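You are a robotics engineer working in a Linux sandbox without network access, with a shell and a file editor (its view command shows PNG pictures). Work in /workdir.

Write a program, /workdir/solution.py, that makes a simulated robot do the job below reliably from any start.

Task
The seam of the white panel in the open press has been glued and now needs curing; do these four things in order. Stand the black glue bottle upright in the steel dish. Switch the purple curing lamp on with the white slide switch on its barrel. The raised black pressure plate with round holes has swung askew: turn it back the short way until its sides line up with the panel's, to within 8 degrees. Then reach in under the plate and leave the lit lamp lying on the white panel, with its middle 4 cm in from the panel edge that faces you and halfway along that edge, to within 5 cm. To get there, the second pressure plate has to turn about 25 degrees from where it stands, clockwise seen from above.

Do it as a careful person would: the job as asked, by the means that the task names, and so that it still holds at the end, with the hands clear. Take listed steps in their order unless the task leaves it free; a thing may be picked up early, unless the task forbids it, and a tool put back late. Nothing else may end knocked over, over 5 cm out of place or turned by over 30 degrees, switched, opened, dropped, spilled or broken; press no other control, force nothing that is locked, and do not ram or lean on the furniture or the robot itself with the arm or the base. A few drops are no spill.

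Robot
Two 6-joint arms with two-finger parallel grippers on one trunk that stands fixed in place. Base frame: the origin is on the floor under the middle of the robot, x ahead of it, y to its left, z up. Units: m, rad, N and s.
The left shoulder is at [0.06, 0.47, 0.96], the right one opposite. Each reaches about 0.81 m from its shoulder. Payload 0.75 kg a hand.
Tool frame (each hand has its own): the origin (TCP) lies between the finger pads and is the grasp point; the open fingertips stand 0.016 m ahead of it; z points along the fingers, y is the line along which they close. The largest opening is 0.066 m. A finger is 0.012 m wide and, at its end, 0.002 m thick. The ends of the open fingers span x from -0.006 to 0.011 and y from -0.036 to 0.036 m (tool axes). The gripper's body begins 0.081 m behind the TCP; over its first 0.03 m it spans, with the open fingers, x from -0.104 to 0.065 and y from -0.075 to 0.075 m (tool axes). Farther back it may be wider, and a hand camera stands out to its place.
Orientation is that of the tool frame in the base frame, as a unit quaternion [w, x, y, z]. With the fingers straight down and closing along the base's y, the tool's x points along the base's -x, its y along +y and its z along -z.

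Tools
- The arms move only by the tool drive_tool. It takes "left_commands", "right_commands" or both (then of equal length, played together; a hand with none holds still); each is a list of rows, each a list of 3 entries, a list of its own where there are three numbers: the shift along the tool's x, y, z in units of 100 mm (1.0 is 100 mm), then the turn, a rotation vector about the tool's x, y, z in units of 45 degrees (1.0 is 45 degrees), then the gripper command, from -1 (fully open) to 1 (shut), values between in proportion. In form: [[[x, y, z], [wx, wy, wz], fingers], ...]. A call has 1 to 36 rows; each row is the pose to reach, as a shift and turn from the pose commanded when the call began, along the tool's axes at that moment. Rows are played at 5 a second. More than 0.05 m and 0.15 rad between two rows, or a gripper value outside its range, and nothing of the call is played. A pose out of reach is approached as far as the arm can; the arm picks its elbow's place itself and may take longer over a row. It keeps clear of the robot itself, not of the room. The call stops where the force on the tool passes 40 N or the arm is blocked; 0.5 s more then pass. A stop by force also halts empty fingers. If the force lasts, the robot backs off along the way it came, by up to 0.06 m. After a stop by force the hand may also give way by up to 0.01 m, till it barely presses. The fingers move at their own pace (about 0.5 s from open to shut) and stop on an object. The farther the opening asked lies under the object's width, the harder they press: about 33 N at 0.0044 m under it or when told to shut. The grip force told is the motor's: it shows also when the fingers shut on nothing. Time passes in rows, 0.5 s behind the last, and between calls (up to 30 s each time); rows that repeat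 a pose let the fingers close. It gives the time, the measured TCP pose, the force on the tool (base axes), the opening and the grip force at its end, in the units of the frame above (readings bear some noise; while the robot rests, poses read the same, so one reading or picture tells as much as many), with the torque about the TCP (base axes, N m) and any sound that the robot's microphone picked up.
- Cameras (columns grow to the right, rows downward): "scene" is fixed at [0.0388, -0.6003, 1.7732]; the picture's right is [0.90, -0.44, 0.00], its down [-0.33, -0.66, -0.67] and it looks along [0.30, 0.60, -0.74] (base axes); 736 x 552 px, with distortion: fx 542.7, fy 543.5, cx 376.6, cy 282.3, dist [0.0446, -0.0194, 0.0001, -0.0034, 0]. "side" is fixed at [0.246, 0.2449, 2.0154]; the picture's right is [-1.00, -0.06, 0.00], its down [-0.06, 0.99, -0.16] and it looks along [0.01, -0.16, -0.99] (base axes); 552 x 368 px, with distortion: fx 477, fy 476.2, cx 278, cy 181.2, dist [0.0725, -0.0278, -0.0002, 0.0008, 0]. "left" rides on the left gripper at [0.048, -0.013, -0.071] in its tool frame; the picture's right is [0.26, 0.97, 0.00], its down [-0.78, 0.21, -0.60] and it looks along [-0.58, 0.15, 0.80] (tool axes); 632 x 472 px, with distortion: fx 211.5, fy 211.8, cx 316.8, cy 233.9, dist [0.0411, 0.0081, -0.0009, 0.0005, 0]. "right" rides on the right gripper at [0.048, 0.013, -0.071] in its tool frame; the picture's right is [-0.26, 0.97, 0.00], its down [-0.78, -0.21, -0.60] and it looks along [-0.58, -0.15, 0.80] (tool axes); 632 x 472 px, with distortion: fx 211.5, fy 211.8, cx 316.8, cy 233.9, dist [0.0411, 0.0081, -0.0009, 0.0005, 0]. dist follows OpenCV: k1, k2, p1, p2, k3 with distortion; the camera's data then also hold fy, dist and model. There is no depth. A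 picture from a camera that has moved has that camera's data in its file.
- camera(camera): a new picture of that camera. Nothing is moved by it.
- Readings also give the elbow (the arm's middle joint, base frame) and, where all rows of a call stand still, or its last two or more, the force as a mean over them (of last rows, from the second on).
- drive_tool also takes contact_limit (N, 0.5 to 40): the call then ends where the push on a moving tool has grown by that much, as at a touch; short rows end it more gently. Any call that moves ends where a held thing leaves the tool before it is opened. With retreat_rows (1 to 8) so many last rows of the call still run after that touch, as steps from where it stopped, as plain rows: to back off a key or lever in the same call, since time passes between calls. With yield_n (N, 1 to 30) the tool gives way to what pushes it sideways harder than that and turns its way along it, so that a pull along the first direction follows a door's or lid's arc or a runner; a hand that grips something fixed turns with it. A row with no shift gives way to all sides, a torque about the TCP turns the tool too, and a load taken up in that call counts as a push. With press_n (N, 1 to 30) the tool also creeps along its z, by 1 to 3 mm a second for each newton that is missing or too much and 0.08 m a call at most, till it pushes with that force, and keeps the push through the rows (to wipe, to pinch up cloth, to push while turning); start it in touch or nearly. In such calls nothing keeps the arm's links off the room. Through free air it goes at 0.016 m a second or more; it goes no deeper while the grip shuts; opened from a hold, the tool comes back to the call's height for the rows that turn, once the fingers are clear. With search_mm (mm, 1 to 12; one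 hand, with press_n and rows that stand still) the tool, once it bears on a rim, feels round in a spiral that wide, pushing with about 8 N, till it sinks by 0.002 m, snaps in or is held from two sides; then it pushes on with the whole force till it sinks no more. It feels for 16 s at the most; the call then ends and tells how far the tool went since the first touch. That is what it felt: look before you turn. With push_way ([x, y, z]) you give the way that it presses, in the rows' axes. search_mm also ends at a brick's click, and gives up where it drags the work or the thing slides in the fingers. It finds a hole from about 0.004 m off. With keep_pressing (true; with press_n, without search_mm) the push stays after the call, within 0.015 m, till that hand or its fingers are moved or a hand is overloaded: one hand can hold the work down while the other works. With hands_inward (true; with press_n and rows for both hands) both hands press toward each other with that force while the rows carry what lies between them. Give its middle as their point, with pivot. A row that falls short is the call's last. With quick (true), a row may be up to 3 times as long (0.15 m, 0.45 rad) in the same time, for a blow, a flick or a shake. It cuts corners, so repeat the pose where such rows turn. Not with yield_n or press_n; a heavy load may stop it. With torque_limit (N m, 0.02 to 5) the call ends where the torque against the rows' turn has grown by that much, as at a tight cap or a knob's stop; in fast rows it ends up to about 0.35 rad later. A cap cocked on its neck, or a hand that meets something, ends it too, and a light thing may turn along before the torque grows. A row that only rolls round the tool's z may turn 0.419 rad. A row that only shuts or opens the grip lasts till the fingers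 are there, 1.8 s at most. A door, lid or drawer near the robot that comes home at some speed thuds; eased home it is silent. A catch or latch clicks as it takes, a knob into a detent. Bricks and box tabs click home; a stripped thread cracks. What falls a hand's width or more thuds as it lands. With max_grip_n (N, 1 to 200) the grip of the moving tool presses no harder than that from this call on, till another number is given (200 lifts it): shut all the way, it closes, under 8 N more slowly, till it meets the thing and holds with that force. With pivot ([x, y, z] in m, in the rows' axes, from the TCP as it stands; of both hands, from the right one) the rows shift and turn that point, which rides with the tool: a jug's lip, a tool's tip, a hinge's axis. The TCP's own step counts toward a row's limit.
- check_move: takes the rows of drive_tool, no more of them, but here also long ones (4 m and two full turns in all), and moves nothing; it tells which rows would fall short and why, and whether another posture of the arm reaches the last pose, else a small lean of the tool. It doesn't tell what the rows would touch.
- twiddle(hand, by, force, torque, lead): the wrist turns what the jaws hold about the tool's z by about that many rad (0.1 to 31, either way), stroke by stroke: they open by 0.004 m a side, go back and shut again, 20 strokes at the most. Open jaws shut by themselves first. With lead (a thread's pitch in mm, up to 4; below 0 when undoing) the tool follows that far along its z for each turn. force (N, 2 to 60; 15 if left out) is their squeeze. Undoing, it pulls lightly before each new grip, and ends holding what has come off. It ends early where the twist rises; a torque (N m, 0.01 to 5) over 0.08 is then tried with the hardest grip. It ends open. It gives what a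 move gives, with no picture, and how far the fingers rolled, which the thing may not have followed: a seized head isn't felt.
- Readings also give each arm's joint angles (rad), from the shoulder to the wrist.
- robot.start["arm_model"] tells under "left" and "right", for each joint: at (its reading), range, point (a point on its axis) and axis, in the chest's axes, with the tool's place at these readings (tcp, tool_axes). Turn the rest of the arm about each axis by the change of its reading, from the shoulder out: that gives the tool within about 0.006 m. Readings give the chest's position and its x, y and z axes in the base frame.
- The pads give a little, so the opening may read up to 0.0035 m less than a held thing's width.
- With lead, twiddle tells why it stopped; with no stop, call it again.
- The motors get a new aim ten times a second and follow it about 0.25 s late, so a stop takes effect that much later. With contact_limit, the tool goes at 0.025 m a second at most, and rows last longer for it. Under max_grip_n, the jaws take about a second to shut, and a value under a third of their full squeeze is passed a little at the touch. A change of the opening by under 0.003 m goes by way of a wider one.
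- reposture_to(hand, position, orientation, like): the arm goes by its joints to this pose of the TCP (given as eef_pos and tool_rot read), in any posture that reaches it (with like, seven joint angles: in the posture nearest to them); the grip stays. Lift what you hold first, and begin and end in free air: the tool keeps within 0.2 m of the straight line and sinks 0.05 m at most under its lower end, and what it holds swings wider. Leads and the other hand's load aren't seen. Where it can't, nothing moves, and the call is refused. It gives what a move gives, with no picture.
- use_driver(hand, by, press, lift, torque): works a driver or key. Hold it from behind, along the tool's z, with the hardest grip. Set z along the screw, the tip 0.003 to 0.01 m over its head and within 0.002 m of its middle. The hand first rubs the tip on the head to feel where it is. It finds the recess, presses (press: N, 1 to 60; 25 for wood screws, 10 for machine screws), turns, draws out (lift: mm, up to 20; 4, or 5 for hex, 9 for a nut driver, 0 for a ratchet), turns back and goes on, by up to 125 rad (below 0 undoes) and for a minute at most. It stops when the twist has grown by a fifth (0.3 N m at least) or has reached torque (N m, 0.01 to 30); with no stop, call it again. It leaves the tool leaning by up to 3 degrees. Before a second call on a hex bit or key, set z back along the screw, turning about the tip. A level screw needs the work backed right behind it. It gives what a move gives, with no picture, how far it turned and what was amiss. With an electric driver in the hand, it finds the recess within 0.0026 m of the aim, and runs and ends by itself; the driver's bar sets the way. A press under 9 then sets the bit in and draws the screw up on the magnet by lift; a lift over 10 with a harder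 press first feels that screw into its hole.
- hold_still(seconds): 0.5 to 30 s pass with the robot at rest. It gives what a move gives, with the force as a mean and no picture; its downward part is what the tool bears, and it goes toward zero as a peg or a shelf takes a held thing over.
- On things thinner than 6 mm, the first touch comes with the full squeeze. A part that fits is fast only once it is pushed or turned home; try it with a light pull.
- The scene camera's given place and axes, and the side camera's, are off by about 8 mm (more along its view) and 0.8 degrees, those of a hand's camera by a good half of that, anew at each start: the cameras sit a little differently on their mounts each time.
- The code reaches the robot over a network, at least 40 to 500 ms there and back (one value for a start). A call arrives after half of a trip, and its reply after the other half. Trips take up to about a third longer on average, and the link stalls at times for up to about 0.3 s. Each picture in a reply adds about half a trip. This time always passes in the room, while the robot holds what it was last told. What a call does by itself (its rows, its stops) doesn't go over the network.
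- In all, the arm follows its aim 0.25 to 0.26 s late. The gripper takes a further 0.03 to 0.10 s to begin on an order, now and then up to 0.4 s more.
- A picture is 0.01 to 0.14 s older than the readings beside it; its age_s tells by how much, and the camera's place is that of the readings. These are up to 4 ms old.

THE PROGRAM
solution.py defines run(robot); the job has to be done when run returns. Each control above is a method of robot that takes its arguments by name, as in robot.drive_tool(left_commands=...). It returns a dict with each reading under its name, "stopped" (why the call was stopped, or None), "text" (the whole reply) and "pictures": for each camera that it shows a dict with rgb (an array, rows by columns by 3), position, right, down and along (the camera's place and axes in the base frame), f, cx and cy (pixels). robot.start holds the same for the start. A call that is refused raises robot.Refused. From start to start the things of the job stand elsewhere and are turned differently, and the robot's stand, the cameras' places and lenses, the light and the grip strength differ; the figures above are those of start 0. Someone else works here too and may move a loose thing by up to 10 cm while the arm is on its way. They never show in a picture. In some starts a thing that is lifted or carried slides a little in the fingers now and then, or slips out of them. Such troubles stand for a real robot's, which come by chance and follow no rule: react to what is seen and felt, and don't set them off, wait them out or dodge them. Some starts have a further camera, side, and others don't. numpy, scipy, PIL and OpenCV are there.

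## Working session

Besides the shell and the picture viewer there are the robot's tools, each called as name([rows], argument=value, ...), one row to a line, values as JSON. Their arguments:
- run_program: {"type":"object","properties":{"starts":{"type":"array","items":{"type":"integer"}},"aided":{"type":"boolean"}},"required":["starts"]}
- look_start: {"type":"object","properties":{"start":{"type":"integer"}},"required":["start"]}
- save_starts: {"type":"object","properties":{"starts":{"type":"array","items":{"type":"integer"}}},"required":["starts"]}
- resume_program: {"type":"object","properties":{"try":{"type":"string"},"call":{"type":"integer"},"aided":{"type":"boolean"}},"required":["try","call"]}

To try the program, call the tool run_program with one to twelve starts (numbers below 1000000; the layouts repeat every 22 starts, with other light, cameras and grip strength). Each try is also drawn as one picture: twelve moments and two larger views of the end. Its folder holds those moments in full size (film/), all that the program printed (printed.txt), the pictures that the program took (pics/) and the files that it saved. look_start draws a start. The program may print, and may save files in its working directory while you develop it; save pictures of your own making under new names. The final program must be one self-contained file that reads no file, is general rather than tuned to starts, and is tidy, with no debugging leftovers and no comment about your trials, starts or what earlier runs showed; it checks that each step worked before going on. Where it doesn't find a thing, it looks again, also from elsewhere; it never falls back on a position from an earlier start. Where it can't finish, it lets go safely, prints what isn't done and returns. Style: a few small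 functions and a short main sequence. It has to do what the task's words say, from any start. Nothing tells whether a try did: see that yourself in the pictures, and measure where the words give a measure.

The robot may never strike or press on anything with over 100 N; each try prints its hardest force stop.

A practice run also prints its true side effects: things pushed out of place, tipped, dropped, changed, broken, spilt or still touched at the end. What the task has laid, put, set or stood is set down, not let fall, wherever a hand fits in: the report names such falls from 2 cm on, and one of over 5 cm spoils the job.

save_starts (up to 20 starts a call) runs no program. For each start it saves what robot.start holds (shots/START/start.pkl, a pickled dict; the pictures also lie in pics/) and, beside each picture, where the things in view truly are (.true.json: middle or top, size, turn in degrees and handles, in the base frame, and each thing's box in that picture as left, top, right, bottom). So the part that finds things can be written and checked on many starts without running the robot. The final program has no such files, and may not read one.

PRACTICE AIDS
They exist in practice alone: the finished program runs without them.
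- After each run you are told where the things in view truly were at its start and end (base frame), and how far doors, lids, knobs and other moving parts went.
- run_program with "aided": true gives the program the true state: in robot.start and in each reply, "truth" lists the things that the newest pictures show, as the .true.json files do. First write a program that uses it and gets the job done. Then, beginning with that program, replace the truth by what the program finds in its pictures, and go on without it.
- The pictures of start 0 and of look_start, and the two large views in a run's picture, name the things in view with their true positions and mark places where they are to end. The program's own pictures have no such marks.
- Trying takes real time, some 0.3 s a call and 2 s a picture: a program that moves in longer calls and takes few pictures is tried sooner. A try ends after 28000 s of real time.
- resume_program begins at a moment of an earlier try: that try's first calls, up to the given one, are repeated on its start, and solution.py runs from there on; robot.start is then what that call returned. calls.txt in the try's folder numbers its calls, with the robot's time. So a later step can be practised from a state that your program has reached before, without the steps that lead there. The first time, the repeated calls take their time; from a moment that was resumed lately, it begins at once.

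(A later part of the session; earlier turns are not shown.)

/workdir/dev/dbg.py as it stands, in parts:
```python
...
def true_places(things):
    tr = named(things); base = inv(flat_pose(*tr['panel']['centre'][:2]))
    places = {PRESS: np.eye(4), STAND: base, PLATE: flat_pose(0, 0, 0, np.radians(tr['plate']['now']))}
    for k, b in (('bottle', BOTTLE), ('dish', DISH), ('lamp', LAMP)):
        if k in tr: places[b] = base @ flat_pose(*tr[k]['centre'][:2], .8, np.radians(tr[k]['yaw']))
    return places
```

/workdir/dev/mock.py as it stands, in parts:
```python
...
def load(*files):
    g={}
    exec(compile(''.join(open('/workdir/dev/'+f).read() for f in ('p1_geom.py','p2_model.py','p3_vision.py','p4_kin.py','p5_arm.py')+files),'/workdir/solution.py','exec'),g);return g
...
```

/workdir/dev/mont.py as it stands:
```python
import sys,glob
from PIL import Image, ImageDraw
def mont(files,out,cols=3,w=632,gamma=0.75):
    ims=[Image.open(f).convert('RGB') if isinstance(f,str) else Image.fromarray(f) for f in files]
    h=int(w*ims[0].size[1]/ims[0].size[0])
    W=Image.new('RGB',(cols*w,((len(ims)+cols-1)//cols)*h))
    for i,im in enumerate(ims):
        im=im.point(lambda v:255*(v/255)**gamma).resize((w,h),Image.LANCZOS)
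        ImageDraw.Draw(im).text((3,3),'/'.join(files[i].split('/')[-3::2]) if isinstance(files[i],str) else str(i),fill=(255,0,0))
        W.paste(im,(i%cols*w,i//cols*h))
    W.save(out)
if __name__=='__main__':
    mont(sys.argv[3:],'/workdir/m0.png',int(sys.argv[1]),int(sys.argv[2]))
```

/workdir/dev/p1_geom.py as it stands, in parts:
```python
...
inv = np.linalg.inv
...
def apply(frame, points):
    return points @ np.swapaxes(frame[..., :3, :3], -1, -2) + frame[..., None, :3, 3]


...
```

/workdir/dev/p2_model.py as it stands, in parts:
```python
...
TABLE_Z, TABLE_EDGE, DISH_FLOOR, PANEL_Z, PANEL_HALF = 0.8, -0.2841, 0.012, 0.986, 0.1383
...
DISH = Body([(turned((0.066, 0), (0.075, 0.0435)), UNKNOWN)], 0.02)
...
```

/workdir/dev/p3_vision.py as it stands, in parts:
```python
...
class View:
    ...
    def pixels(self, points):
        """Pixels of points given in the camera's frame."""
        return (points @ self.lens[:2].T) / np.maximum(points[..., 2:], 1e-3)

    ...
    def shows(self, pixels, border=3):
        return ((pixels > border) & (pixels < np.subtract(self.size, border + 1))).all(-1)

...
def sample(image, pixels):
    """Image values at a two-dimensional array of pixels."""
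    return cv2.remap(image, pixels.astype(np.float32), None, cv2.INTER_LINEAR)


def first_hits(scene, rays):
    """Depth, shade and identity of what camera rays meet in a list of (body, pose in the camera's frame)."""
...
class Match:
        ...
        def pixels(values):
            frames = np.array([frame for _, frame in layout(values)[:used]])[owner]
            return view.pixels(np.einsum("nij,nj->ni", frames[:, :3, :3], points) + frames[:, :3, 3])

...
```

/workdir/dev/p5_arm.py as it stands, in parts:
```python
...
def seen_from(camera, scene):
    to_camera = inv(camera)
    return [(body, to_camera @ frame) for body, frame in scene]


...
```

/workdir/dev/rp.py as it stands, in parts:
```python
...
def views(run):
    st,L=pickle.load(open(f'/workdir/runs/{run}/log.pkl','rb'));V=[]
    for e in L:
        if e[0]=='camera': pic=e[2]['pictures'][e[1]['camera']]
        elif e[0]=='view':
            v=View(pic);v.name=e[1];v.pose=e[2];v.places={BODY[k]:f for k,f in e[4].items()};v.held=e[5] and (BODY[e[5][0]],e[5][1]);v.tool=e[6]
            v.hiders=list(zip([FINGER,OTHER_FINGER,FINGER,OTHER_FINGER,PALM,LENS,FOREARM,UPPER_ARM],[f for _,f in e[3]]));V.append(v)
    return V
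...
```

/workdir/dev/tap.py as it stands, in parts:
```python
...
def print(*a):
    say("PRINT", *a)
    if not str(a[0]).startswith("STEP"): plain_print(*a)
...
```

```bash
cd /workdir/runs; F='^(settle|    (plate|lamp)|  seen (plate|lamp)|route)'; grep -vE "$F" 010_start3/say.txt | cut -c1-100 | head -48; cd ../dev; export OMP_NUM_THREADS=1; python3 rp.py 010_start3 3 4 5 6 7 8
```

```text
PRINT STEP the glue bottle stands in the dish
look 0 l [-0.292  0.311  1.153] [-53.  80. -26.] d 6.7 5.0 238 0.65
    bottle 6 [22 21 21 18 17 14]
  seen bottle [-0.144  0.104  0.8  ] -0.3 1.0
    dish 1.23
  seen dish [-0.176  0.284  0.8  ] 0.0 1.0
look 1 l [-0.231  0.168  1.054] [-39.  65.   1.] d 3.3 0.2 152 0.57
    bottle 1 [33]
  seen bottle [-0.144  0.101  0.8  ] -0.8 1.0
    dish 0.52
look 2 l [-0.192  0.393  0.911] [ -79.   35. -179.] d 2.4 0.5 86 0.68
    bottle 1 []
    dish 1.3
  seen dish [-0.182  0.28   0.8  ] 0.0 1.0
plan left 24 [-0.15   0.102  0.877] [ -1.  26. 180.] to [-0.182  0.28   0.812] 48
look 3 l [-0.202  0.107  0.898] [   0.   26. -179.] d 3.5 0.6 43 0.85
    bottle 1 [36]
  seen bottle [-0.143  0.106  0.8  ] -0.7 1.0
    dish 0.62
grip 0.0445
look 4 l [-0.149  0.104  0.877] [  -1.   26. -180.] d 0.0 0.0 17 0.89
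hand 33.7 [ 0.8  -0.83 -0.97 -0.43 -0.36 -0.18]
    dish 0.25
look 5 l [-0.196  0.155  0.927] [ 15.  26. 179.] d 1.3 0.2 42 0.62
hand 44.61 [-0.74  0.14  0.92 -0.26 -0.99 -0.22]
    dish 0.31
look 6 l [-0.185  0.275  0.949] [ 48.  25. 180.] d 0.0 0.0 28 0.46
hand 37.73 [-0.06  0.3   0.1  -0.22 -0.1  -0.02]
    dish 0.23
down [ 1.3 -1.8  5.2] 7
look 7 l [-0.223  0.236  0.906] [  50.   25. -178.] d 1.1 0.1 69 0.7
    bottle 1 []
    bottle 6 [ -5 -10]
    bottle 6 []
    dish 0.43
look 8 l [-0.266  0.211  0.943] [ 40.  35. 180.] d 1.1 0.1 80 0.47
    bottle 1 []
    bottle 6 []
    bottle 6 [ -1 -16]
    dish 0.55
look 9 l [-0.356  0.285  1.015] [ -2.  35. 178.] d 2.5 0.5 86 0.51
    bottle 1 []
    bottle 6 [-23 -30 -33]
    bottle 6 [  7  -1  -1  -1  -4 -14]
    dish 0.55
look 10 l [-0.14   0.368  0.988] [-40.  50.  -0.] d 5.6 0.9 133 0.59
    bottle 1 []
    bottle 6 [-13]
```

View /workdir/m0.png

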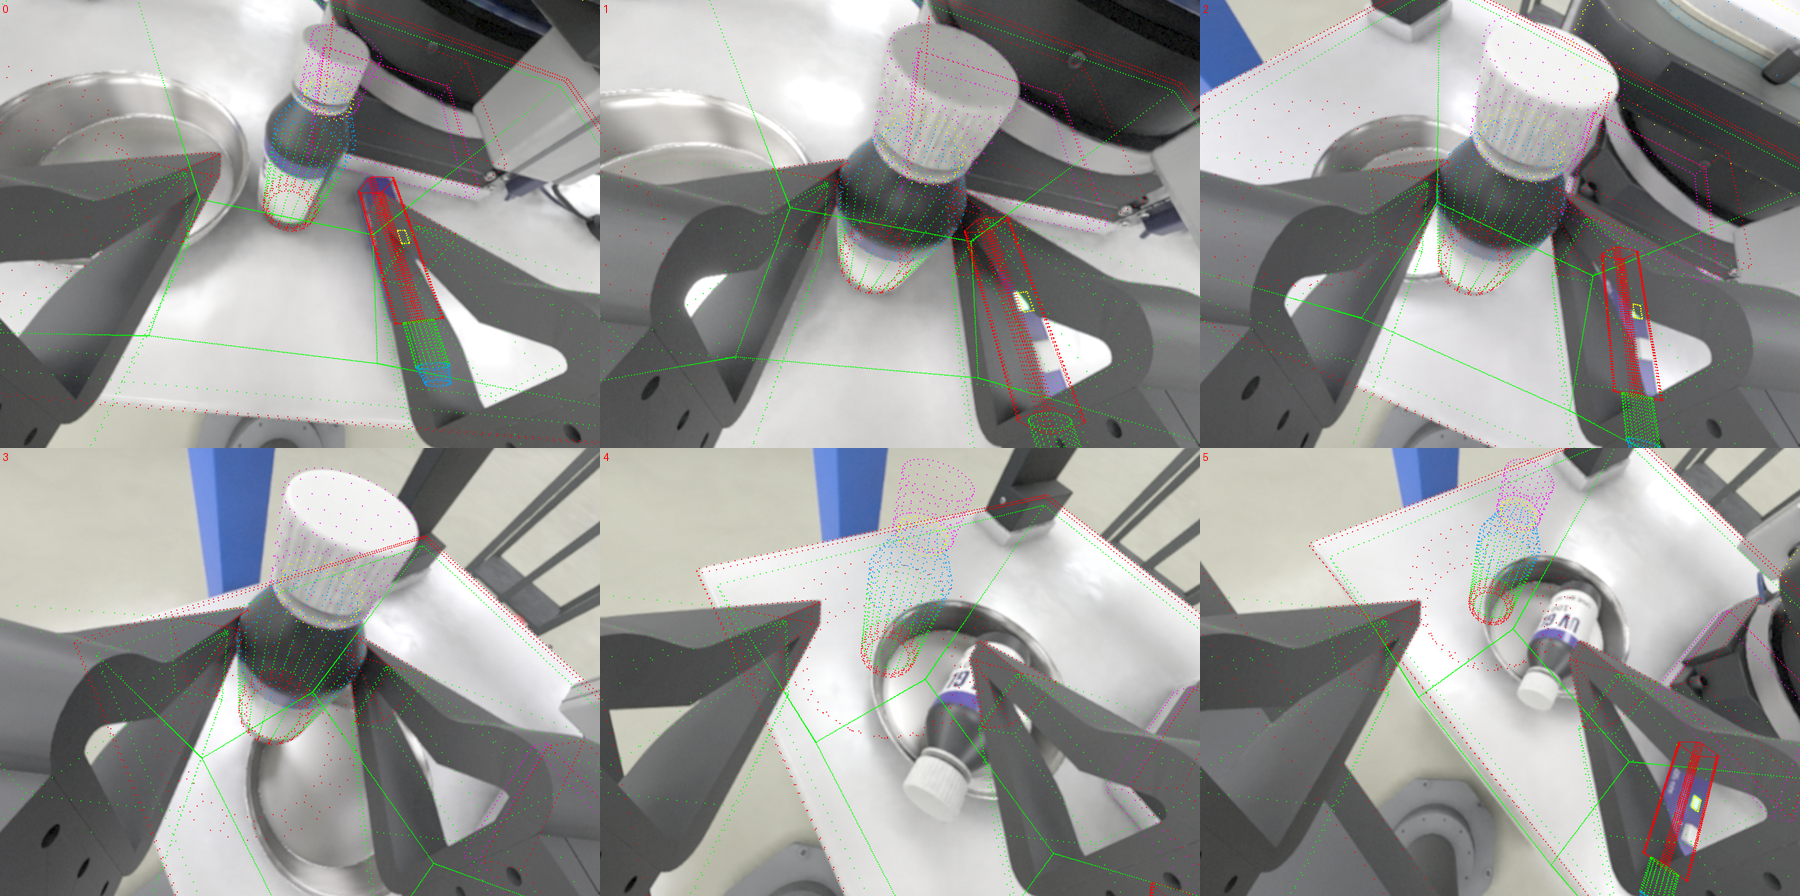

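```bash
cd /workdir/dev; export OMP_NUM_THREADS=1 OPENBLAS_NUM_THREADS=1; cat > t12.py <<'E'
from rp import *
def tru(s): return true_places(json.load(open(f'/workdir/shots/{s}/pics/000_scene.true.json'))['things'])
def dish_set():
    for run in ['007_start0','008_start19','009_start0','009_start19']+[f'010_start{k}' for k in range(1,7)]:
        s=int(run.split('start')[1]);d=tru(s)[DISH][:2,3]
        for i,v in enumerate(views(run)[:14]):
            if run=='010_start3' and i>=3: d=np.array([-.151,.218])
            if v.name=='left' or i%3==0: yield run,i,v,d,[x for x in v.places.items() if x[0] is not DISH]+v.hiders+([v.held] if v.held else [])
X,Y=np.mgrid[-0.36:0.16:0.002, -0.48:0.52:0.002]
ring = np.abs(0)+np.add.outer(np.arange(-44, 45), 1j * np.arange(-44, 45)) * 0.002
def maps(view,scene,radius,height,variants):
    points = apply(inv(view.pose), np.dstack([X, Y, np.full(X.shape, TABLE_Z + height)]))
    coarse = points[2::4, 2::4]
    free = first_hits(seen_from(view.pose, scene), coarse.reshape(-1, 3))[0].reshape(coarse.shape[:2]) > 1
    free = cv2.resize(cv2.erode(np.float32(free & view.shows(view.pixels(coarse))), None), X.shape[::-1])
    weight = np.exp(-((abs(ring) - radius) / 0.002) ** 2);weight/=weight.sum();px=view.pixels(points);out=[]
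    for lo,hi,eps in variants:
        d=cv2.GaussianBlur(view.grey,(0,0),lo) if lo else view.grey
        if hi: d=d-cv2.GaussianBlur(view.grey,(0,0),hi)
        top=sample(d,px);slope = (cv2.Sobel(top, -1, 0, 1) + 1j * cv2.Sobel(top, -1, 1, 0)) / 8
        out.append(fftconvolve(free * slope ** 2 / (abs(slope) ** 2 + eps), weight*np.exp(-2j * np.angle(ring)), "same").real)
    return np.array(out),fftconvolve(free,weight,'same')
VAR=[(0,1.5,1e-5),(0,3,3e-5),(0,3,1e-4),(1,4,3e-5),(0,0,3e-4),(0,0,1e-3)]
if __name__=='__main__':
  R=[]
  for run,i,v,d,sc in dish_set():
    a,fa=maps(v,sc,.073,.042,VAR);b,fb=maps(v,sc,.063,.012,VAR);f=(fa+fb)/2;dist=np.hypot(X-d[0],Y-d[1]);ok=(X>-.28)&(abs(Y-.01)<.43)
    row=[len(R),bool(v.held),f[dist<.003].mean()]
    for s in (a+b)/np.sqrt(np.maximum(f,.2)):
        k=np.argmax(s*(dist<.025));row+=[s.flat[k],dist.flat[k],s[ok&(dist>.025)].max()]
    R.append(row)
  np.save('/tmp/t12.npy',R)
E
time python3 t12.py; python3 - <<'E'
import numpy as np
np.set_printoptions(linewidth=200,suppress=True,precision=2)
R=np.load('/tmp/t12.npy');print(len(R))
for k in range(6):
    t,e,f=R[:,3+3*k:6+3*k].T;print(k,'false max',np.sort(f)[-4:],end=' ')
    for lo,hi in((.1,.2),(.2,.35),(.35,.6),(.6,1.1)):
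        m=(R[:,2]>lo)&(R[:,2]<=hi);print('|',m.sum(),np.percentile(t[m],[0,25,50]),(t[m]>f[m]+.1).sum(),int(np.max(e[m])*1000),end=' ')
    print()
print(R[R[:,1]>0][:,[2,3,5,6,8,9,11,15,17]][:24])
E
```

```text
111
0 false max [0.62 0.63 0.66 1.09] | 9 [0.32 0.38 0.44] 5 8 | 13 [0.35 0.48 0.65] 6 11 | 24 [0.58 0.64 0.77] 23 11 | 29 [0.69 1.03 1.14] 28 16 
1 false max [0.65 0.67 0.68 1.22] | 9 [0.32 0.42 0.49] 4 6 | 13 [0.36 0.59 0.71] 8 13 | 24 [0.61 0.71 0.83] 23 10 | 29 [0.71 1.07 1.16] 28 21 
2 false max [0.56 0.58 0.59 1.  ] | 9 [0.3  0.37 0.44] 4 6 | 13 [0.28 0.51 0.64] 9 13 | 24 [0.52 0.64 0.75] 23 8 | 29 [0.63 0.94 1.04] 28 21 
3 false max [0.68 0.71 0.72 1.26] | 9 [0.33 0.42 0.51] 3 8 | 13 [0.37 0.63 0.71] 9 12 | 24 [0.59 0.71 0.81] 23 10 | 29 [0.74 1.04 1.15] 28 21 
4 false max [0.65 0.67 0.67 0.83] | 9 [0.32 0.34 0.42] 1 8 | 13 [0.28 0.61 0.7 ] 9 24 | 24 [0.54 0.61 0.72] 22 9 | 29 [0.68 0.93 0.98] 29 18 
5 false max [0.44 0.44 0.45 0.6 ] | 9 [0.29 0.3  0.36] 2 8 | 13 [0.15 0.54 0.58] 11 24 | 24 [0.4  0.52 0.62] 23 8 | 29 [0.5  0.75 0.79] 29 18 
[[ 0.13  0.38  0.28  0.42  0.3   0.37  0.27  0.34  0.31]
 [ 0.11  0.32  0.34  0.34  0.38  0.32  0.32  0.32  0.41]
 [ 0.41  0.58  0.32  0.62  0.4   0.56  0.3   0.55  0.41]
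 [ 0.42  0.77  0.56  0.84  0.59  0.77  0.52  0.78  0.44]
 [ 0.14  0.43  0.29  0.48  0.31  0.43  0.29  0.42  0.31]
 [ 0.    0.    0.33  0.    0.35  0.    0.3   0.    0.3 ]
 [ 0.08  0.25  0.44  0.26  0.51  0.24  0.44  0.22  0.3 ]
 [ 0.1   0.32  0.51  0.32  0.56  0.3   0.47  0.34  0.46]
 [ 0.31  0.72  0.42  0.81  0.45  0.77  0.38  0.93  0.46]
 [-0.    0.    0.15  0.    0.21  0.    0.16  0.    0.33]
 [ 0.33  0.71  0.4   0.81  0.43  0.7   0.36  0.65  0.47]
 [ 0.16  0.44  0.44  0.49  0.51  0.44  0.41  0.45  0.46]
 [ 0.24  0.73  0.46  0.8   0.54  0.74  0.44  0.84  0.51]
 [ 0.    0.    0.13  0.    0.22  0.    0.16  0.    0.26]
 [ 0.01  0.04  0.44  0.03  0.45  0.02  0.38  0.09  0.4 ]
 [ 0.2   0.42  0.37  0.56  0.47  0.51  0.39  0.52  0.43]
 [ 0.06  0.2   0.43  0.21  0.55  0.2   0.46  0.19  0.49]
 [ 0.18  0.55  0.41  0.57  0.43  0.5   0.38  0.41  0.33]
 [ 0.21  0.66  0.42  0.71  0.42  0.64  0.38  0.65  0.35]
 [ 0.24  0.48  0.41  0.61  0.45  0.51  0.38  0.78  0.52]
 [ 0.    0.    0.29  0.    0.35  0.    0.31  0.    0.36]
 [ 0.01  0.15  0.43  0.16  0.49  0.14  0.44  0.18  0.35]
 [ 0.31  0.65  0.33  0.78  0.41  0.7   0.35  0.95  0.49]
 [ 0.    0.    0.05  0.    0.06  0.    0.06  0.    0.17]]
real	0m22.373s
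user	0m21.355s
sys	0m1.738s
```

```bash
cd /workdir/runs; F='^(settle|    (plate|dish)|  seen (plate|dish)|route|push)'; for s in 2 4 5; do echo "== $s"; grep -vE "$F" 010_start$s/say.txt | grep -B7 -A4 'Setback' | grep -v 'bottle' | cut -c1-95; done; echo == 6; grep -vE "$F" 010_start6/say.txt | grep -B8 -A14 'left the tool; the commanded pose is now the measured one.$' | grep -v bottle | cut -c1-140
```

```text
== 2
plan right 17 [-0.205  0.003  0.846] [  23.   50. -120.] to [-0.2    0.013  0.799] -67
look 10 r [-0.204  0.005  0.882] [  23.   50. -121.] d 4.2 0.6 89 0.62
    lamp [17]
    lamp [ 21  20  17 -68]
PRINT Setback: the thing is not in front of the hand.
PRINT STEP the lamp is switched on
look 11 r [-0.319 -0.032  0.912] [ 19.  35. 179.] d 2.7 0.3 73 0.49
    lamp [82]
  seen lamp [-0.201  0.015  0.8  ] -66.8 1.0
--
switch 0.06
down [1.9 0.9 0.5] 18
look 13 r [-0.202 -0.018  0.877] [  21.   52. -122.] d 0.4 0.1 97 0.68
    lamp [-5]
    lamp [  23   21   19   16  -88 -117]
switch 0.64
PRINT Setback: the switch is not seen to be on.
PRINT STEP the lamp is switched on
look 14 r [-0.322 -0.03   0.915] [ 19.  35. 180.] d 1.6 0.2 79 0.51
    lamp [93]
  seen lamp [-0.2    0.001  0.8  ] -67.8 1.0
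--
  seen lamp [-0.199 -0.003  0.799] -67.6 1.0
plan right 15 [-0.214  0.034  0.823] [ -45.   60. -155.] to [-0.23 -0.15  0.8 ] 100
look 19 r [-0.231  0.047  0.858] [ -46.   59. -155.] d 2.1 0.5 44 0.55
    lamp [-7]
    lamp [ 7  7  2  1 -1]
PRINT Setback: the thing is not in front of the hand.
PRINT STEP the lamp lies on the panel
look 20 r [-0.318  0.042  0.916] [-20.  35. 180.] d 1.9 0.3 84 0.64
    lamp [51]
  seen lamp [-0.199  0.     0.799] -67.2 1.0
== 4
plan left -28 [-0.152 -0.081  0.85 ] [-126.   50.   -0.] to [-0.15  -0.078  0.8  ] -126
plan right 8 [-0.166 -0.101  0.823] [ 38.  51. 160.] to [-0.23 -0.15  0.8 ] -80
look 9 r [-0.187 -0.122  0.856] [ 38.  52. 160.] d 0.0 0.0 8 0.36
    lamp []
    lamp [-26 -30 -34 -35 -37 -44 -44 -55 -57 -61]
PRINT Setback: the thing is not in front of the hand.
PRINT STEP the lamp is switched on
look 10 r [-0.287 -0.188  0.965] [  41.   35. -179.] d 3.0 1.0 157 0.71
    lamp []
    lamp [ 30  22  18  18   3 -10 -16 -22]
== 5
plan right 18 [-0.239 -0.154  0.819] [-80.  44.   0.] to [-0.098  0.     0.986] 0
look 22 r [-0.238 -0.125  0.845] [-81.  44.  -1.] d 0.0 0.0 31 0.33
    lamp [-21]
    lamp [-12 -22 -24 -34 -35 -49]
PRINT Setback: the thing is not in front of the hand.
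PRINT STEP the lamp lies on the panel
look 23 r [-0.29  -0.117  0.939] [-62.  51.  -1.] d 3.9 0.9 91 0.8
    lamp [48 -1]
  seen lamp [-0.228 -0.215  0.801] -80.9 1.0
--
look 26 r [-0.222 -0.102  1.035] [-25.  44.  -1.] d 2.9 1.0 68 0.86
hand 7.64 [-1.64  1.13 -1.39 -0.29 -3.49  0.07]
look 27 r [-0.152  0.002  1.021] [-1. 47. -1.] d 1.0 0.5 68 0.81
hand 42.84 [ 0.4   0.24  0.11 -0.81  3.1   0.16]
down [ 0.4 -0.4 16.7] 10
PRINT Setback: something is in the way under the thing.
look 28 r [-0.159  0.     1.019] [-2. 44. -2.] d 1.0 0.2 70 0.78
hand 13.53 [ 0.15 -0.06  1.97  0.35  6.06  0.18]
look 29 r [-0.244 -0.28   1.024] [57. 44.  6.] d 6.6 1.1 97 0.65
== 6
left_moment: [-0.04, 0.16, -0.05]
left_opening: 0.0659
left_grip_force: 0.0
left_joint angles: [0.501, -0.468, 0.0, 1.698, 0.0, 1.759, 0.061]
left_elbow: [-0.0119, 0.5091, 1.2549]
right_eef_pos: [0.2442, -0.1669, 0.8574]
right_tool_rot: [0.014, 0.975, -0.02, 0.222]
right
PRINT Setback: the right arm was stopped: stopped in row 13 (right hand): the held thing left the tool; the commanded pose is now the measur
PRINT STEP the lamp is switched on
look 13 r [-0.341 -0.05   0.917] [   0.   35. -180.] d 0.9 0.3 77 0.62
    lamp [89 17]
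  seen lamp [-0.202 -0.032  0.8  ] 16.0 1.0
plan right 17 [-0.201 -0.034  0.847] [  31.   50. -120.] to [-0.202 -0.032  0.8  ] 16
look 14 r [-0.199 -0.031  0.884] [  32.   50. -120.] d 1.0 0.1 65 0.61
    lamp [86 43]
  seen lamp [-0.202 -0.03   0.8  ] 16.5 1.0
switch 0.09
down [ 3.2  1.  -0.5] 17
look 15 r [-0.19  -0.027  0.877] [  32.   52. -120.] d 0.6 0.2 77 0.72
    lamp [71 35]
```

```bash
cd /workdir; wc -l dev/*.py solution.py; cat dev/build.sh; ls runs
```

```text
    25 dev/ba.py
    65 dev/ba2.py
    22 dev/bx.py
    26 dev/data.py
    59 dev/dbg.py
    26 dev/dv.py
    83 dev/efit.py
    10 dev/f1.py
    28 dev/f2.py
    28 dev/fr.py
    40 dev/g1.py
    58 dev/h1.py
    18 dev/h2.py
    13 dev/h3.py
    20 dev/h4.py
     8 dev/h5.py
     6 dev/h6.py
    45 dev/kin.py
    18 dev/kin0.py
    27 dev/kin1.py
    14 dev/lay.py
    16 dev/mfit.py
    23 dev/mock.py
    13 dev/mont.py
    12 dev/o1.py
    21 dev/o2.py
    12 dev/o3.py
     5 dev/o4.py
   124 dev/p1_geom.py
    74 dev/p2_model.py
   144 dev/p3_vision.py
    51 dev/p4_kin.py
   283 dev/p5_arm.py
   180 dev/p6_find.py
   463 dev/p7_task.py
    25 dev/rp.py
    32 dev/sim.py
     3 dev/t1.py
    26 dev/t10.py
    26 dev/t11.py
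    32 dev/t12.py
    15 dev/t2.py
    28 dev/t3.py
    16 dev/t3p.py
    17 dev/t4.py
    31 dev/t5.py
    13 dev/t5p.py
    17 dev/t6.py
    15 dev/t7.py
    10 dev/t7p.py
    12 dev/t8.py
    15 dev/t9.py
    11 dev/tap.py
    25 dev/tcam.py
     8 dev/tri.py
    38 dev/vis.py
    42 dev/x1.py
  1389 solution.py
  3906 total
#!/bin/sh
cd /workdir/dev; cat p1_geom.py p2_model.py p3_vision.py p4_kin.py p5_arm.py p6_find.py p7_task.py dbg.py tap.py "$@" > ../solution.py
003_start0
004_start0
004_start2
004_start9
005_start2
006_start2
007_start0
008_start0
008_start19
009_start0
009_start19
010_start1
010_start2
010_start3
010_start4
010_start5
010_start6
```

```bash
cd /workdir/dev; cat p1_geom.py p2_model.py
```

```text
"""Put the glue bottle in the dish, light the lamp, square the plate, lay the lamp on the panel.

The workplace is modelled as convex bodies. Their outlines are fitted to the camera pictures to
find the things and the true pose of each hand, and the same bodies keep the moves clear.
"""
import itertools

import cv2
import numpy as np
from scipy.linalg import block_diag
from scipy.signal import fftconvolve
from scipy.sparse.csgraph import dijkstra
from scipy.spatial import ConvexHull
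from scipy.spatial.distance import cdist
from scipy.spatial.transform import Rotation

# ---------------------------------------------------------------- geometry

inv = np.linalg.inv
UP = np.array([0.0, 0.0, 1.0])
BLACK, GREY, WHITE, SHINY, UNKNOWN = 0.0, 0.55, 1.0, -1.0, np.nan


def pose(shift=(0, 0, 0), turn=(0, 0, 0)):
    """A 4x4 pose from a shift and a rotation vector."""
    result = np.eye(4)
    result[:3, :3] = cv2.Rodrigues(np.array(turn, float))[0]
    result[:3, 3] = shift
    return result


def small_pose(six):
    return pose(six[:3], six[3:6])


def pose_vector(frame):
    return np.r_[frame[:3, 3], Rotation.from_matrix(frame[:3, :3]).as_rotvec()]


def flat_pose(x, y, z=0.0, yaw=0.0):
    return pose((x, y, z), (0, 0, yaw))


def yaw_of(frame):
    return np.arctan2(frame[1, 0], frame[0, 0])


def apply(frame, points):
    return points @ np.swapaxes(frame[..., :3, :3], -1, -2) + frame[..., None, :3, 3]


def unit(vectors):
    return vectors / (np.linalg.norm(vectors, axis=-1, keepdims=True) + 1e-12)


def slopes(function, x):
    """The value of a vector function and its numerical Jacobian."""
    value = function(x)
    return value, np.stack([function(x + step) - value for step in 1e-5 * np.eye(len(x))], -1) / 1e-5


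def box(xs, ys, zs, radius=0.0):
    """Corners of a box whose upright edges are rounded."""
    angles = np.radians(np.arange(0, 91, 22.5))
    return np.array([(xs[i] + (2 * i - 1) * radius * (np.cos(a) - 1), ys[j] + (2 * j - 1) * radius * (np.sin(a) - 1), z)
                     for i in (0, 1) for j in (0, 1) for a in angles for z in zs])


def square(half, zs, radius):
    return box((-half, half), (-half, half), zs, radius)


def turned(*rings, sides=20):
    """Corners of a body of revolution about z, from (radius, z) rings."""
    angles = np.arange(sides) * 2 * np.pi / sides
    return np.array([(r * np.cos(a), r * np.sin(a), z) for r, z in rings for a in angles])


def thinned(points, cell):
    return points[np.unique(points // cell, axis=0, return_index=True)[1]]


class Body:
    """A rigid union of convex parts, each given as (corners, shade)."""

    def __init__(self, parts, spacing=0.004):
        self.parts, self.shades = parts, np.array([shade for _, shade in parts])
        self.bounds = [(corners.min(0), corners.max(0)) for corners, _ in parts]
        self.planes, edges = [], []
        for index, (corners, _) in enumerate(parts):
            hull = ConvexHull(corners)
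            self.planes.append(np.unique(hull.equations.round(5), axis=0))
            for face, side in np.argwhere(hull.neighbors > np.arange(hull.nsimplex)[:, None]):
                normals = hull.equations[[face, hull.neighbors[face, side]], :3]
                a, b = corners[np.delete(hull.simplices[face], side)]
                count = int(np.ceil(np.linalg.norm(b - a) / spacing))
                if normals[0] @ normals[1] < 0.9999:
                    edges += [np.r_[a + (b - a) * (k + 0.5) / count, unit(b - a), normals.ravel(), index]
                              for k in range(count)]
        self.points, self.tangents, self.normals_a, self.normals_b, part = np.split(np.array(edges), [3, 6, 9, 12], 1)
        self.part = part[:, 0].astype(int)
        self.skin = np.vstack([thinned(np.vstack([corners for corners, _ in parts]), 0.004), thinned(self.points, 0.016)])

    def cast(self, eye, rays):
        """Depth along each ray to the first part hit, and that part's index."""
        depths = []
        for planes in self.planes:
            facing = planes[:, :3] @ rays.T
            reach = -(planes @ np.r_[eye, 1])[:, None] / (facing + 1e-12)
            enter, leave = np.where(facing < 0, reach, 0).max(0), np.where(facing < 0, np.inf, reach).min(0)
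            depths.append(np.where(enter < leave, enter, np.inf))
        return np.min(depths, 0), np.argmin(depths, 0)

    def distance(self, points, enough):
        """Distance of each point from the body (a lower bound, capped at `enough`)."""
        result = np.full(len(points), enough)
        x, y, z = points.T.copy()
        for planes, (low, high) in zip(self.planes, self.bounds):
            low, high = low - enough, high + enough
            near = np.flatnonzero((x > low[0]) & (x < high[0]) & (y > low[1]) & (y < high[1]) & (z > low[2]) & (z < high[2]))
            if len(near):
                result[near] = np.minimum(result[near], (planes[:, :3] @ points[near].T + planes[:, 3:]).max(0))
        return result


# ---------------------------------------------------------------- shapes of the workplace and the robot

TABLE_Z, TABLE_EDGE, DISH_FLOOR, PANEL_Z, PANEL_HALF = 0.8, -0.2841, 0.012, 0.986, 0.1383
PLATE_Z, PLATE_HALF, PLATE_TOUCH = 1.1074, 0.1411, 0.1495
SWITCH_OFF, SWITCH_TRAVEL, SWITCH_TOP = 0.008, 0.008, 0.033


def around(corners):
    """A part and its copies a quarter turn apart."""
    return [apply(flat_pose(0, 0, 0, k * np.pi / 2), corners) for k in range(4)]


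def lengthwise(corners, height):
    """A part made about z, laid along x at a height."""
    return apply(pose((0, 0, height), (0, np.pi / 2, 0)), corners)


STAND = Body([(box((-0.24, 0.177), (-0.602, 0.602), (0.772, 0.8364)), BLACK),
              (box((-0.22, -0.16), (-0.04, 0.04), (0.838, 1.9)), UNKNOWN)]
             + [(turned((0.11, 0.8364), (0.07, 0.9), sides=10) + [0.06, y, 0], UNKNOWN) for y in (-0.47, 0.47)], 0.01)

PRESS = Body(
    [(box((TABLE_EDGE, 0.2937), (-0.4217, 0.4431), (0.795, TABLE_Z)), WHITE),
     (box((-0.275, 0.28), (-0.41, 0.43), (0.0, 0.79)), GREY),
     (square(PANEL_HALF, (0.978, PANEL_Z), 0.0224), WHITE),
     (square(0.1587, (0.9594, 0.9764), 0.029), BLACK),
     (box((-0.085, 0.09), (-0.088, 0.092), (TABLE_Z, 0.816)), WHITE),
     (box((-0.0832, 0.085), (-0.082, 0.0912), (0.818, 0.85)), BLACK),
     (turned((0.095, 0.85), (0.095, 0.9), (0.08, 0.9594)), UNKNOWN),
     (box((-0.1, -0.06), (-0.1, -0.06), (0.81, 0.9)), UNKNOWN),
     (box((-0.045, 0.06), (-0.33, -0.085), (0.81, 0.895)), UNKNOWN),
     (np.r_[box((-0.105, -0.06), (-0.315, -0.255), (0.8, 0.9)), box((-0.06, -0.02), (-0.345, -0.29), (0.94, 0.98))], UNKNOWN),
     (np.r_[box((-0.06, -0.02), (-0.345, -0.29), (0.94, 0.98)), box((0.08, 0.12), (-0.4, -0.32), (1.0, 1.12))], UNKNOWN),
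     (box((0.08, 0.2), (0.365, 0.43), (0.8, 1.2)), UNKNOWN),
     (box((0.08, 0.2), (-0.42, -0.35), (0.8, 1.2)), UNKNOWN),
     (box((0.065, 0.22), (-0.43, 0.48), (1.19, 1.24)), UNKNOWN),
     (square(0.05, (1.118, 1.245), 0.05), UNKNOWN),
     (box((-0.085, 0.2), (-0.09, 0.115), (1.24, 1.8)), UNKNOWN),
     (box((-0.1, -0.015), (0.505, 0.605), (0.0, 1.3)), UNKNOWN),
     (np.array([(x, y, z) for x, z in ((-0.1, 1.325), (-0.035, 1.36), (0.1, 1.11), (0.0, 1.11)) for y in (0.405, 0.73)]), UNKNOWN)]
    + [(corners, UNKNOWN) for corners in around(box((-0.158, -0.112), (-0.023, 0.023), (0.895, 0.95)))]
    + [(corners, UNKNOWN) for corners in around(box((-0.161, -0.11), (-0.036, 0.036), (0.946, 0.9594)))], 0.006)

PLATE = Body([(square(PLATE_HALF, (PLATE_Z - 0.01, PLATE_Z + 0.01), 0.0196), BLACK)], 0.006)
SOLID = {PLATE: Body([(square(PLATE_TOUCH, (PLATE_Z - 0.01, PLATE_Z + 0.012), 0.01), UNKNOWN)], 0.02)}

BOTTLE = Body([(turned((0.018, 0), (0.0224, 0.003), (0.0224, 0.0173)), BLACK),
               (turned((0.0224, 0.0173), (0.0224, 0.0714)), SHINY),
               (turned((0.0224, 0.0714), (0.0224, 0.085), (0.012, 0.103)), BLACK),
               (turned((0.0115, 0.103), (0.0115, 0.107)), UNKNOWN),
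               (turned((0.014, 0.107), (0.014, 0.127)), WHITE)])

DISH = Body([(turned((0.066, 0), (0.075, 0.0435)), UNKNOWN)], 0.02)

LAMP = Body([(apply(pose((0, 0, 0.0131), (0, np.pi / 2, 0)), square(0.0128, (-0.0763, 0.0398), 0.004)), BLACK),
             (lengthwise(turned((0.0105, 0.0398), (0.0105, 0.0674)), 0.013), 0.8),
             (lengthwise(turned((0.0102, 0.0674), (0.0078, 0.0772)), 0.013), BLACK),
             (box((-0.0253, -0.0145), (-0.0035, 0.0035), (0.026, 0.0265)), WHITE)], 0.002)
SWITCH = Body([(box((-0.0062, 0.0062), (-0.0044, 0.0044), (0.026, SWITCH_TOP)), WHITE)], 0.002)

FINGER = Body([(np.array([(x, y, 0.016) for x in (-0.0017, 0.0079) for y in (0, 0.003)]
                         + [(0.014, 0.0159, -0.014), (0.014, 0.003, -0.014), (-0.0124, 0.003, -0.014), (-0.008, 0.012, -0.014)]), BLACK),
               (np.r_[box((-0.0124, 0.014), (0.001, 0.016), (-0.015, -0.014)), box((-0.022, 0.026), (0.002, 0.036), (-0.05, -0.045)),
                      box((-0.025, 0.02), (0.002, 0.04), (-0.081, -0.08))], UNKNOWN)], 0.002)
OTHER_FINGER = Body([(corners * [1, -1, 1], shade) for corners, shade in FINGER.parts], 0.002)

PALM = Body([(box((-0.034, 0.034), (-0.075, 0.075), (-0.106, -0.081), 0.015), UNKNOWN),
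             (box((-0.028, 0.028), (-0.03, 0.03), (-0.22, -0.106)), UNKNOWN),
             (box((-0.104, -0.028), (-0.023, 0.023), (-0.135, -0.088)), UNKNOWN)], 0.014)
LENS = Body([(box((0.03, 0.065), (-0.028, 0.028), (-0.095, -0.063)), UNKNOWN)], 0.014)
FOREARM = Body([(box((-0.04, 0.32), (-0.03, 0.03), (-0.03, 0.03)), UNKNOWN)], 0.02)
UPPER_ARM = Body([(np.r_[box((-0.03, 0.03), (-0.03, 0.03), (0.0, 0.01)), box((-0.02, 0.09), (-0.045, 0.045), (0.28, 0.33))], UNKNOWN)], 0.03)
```

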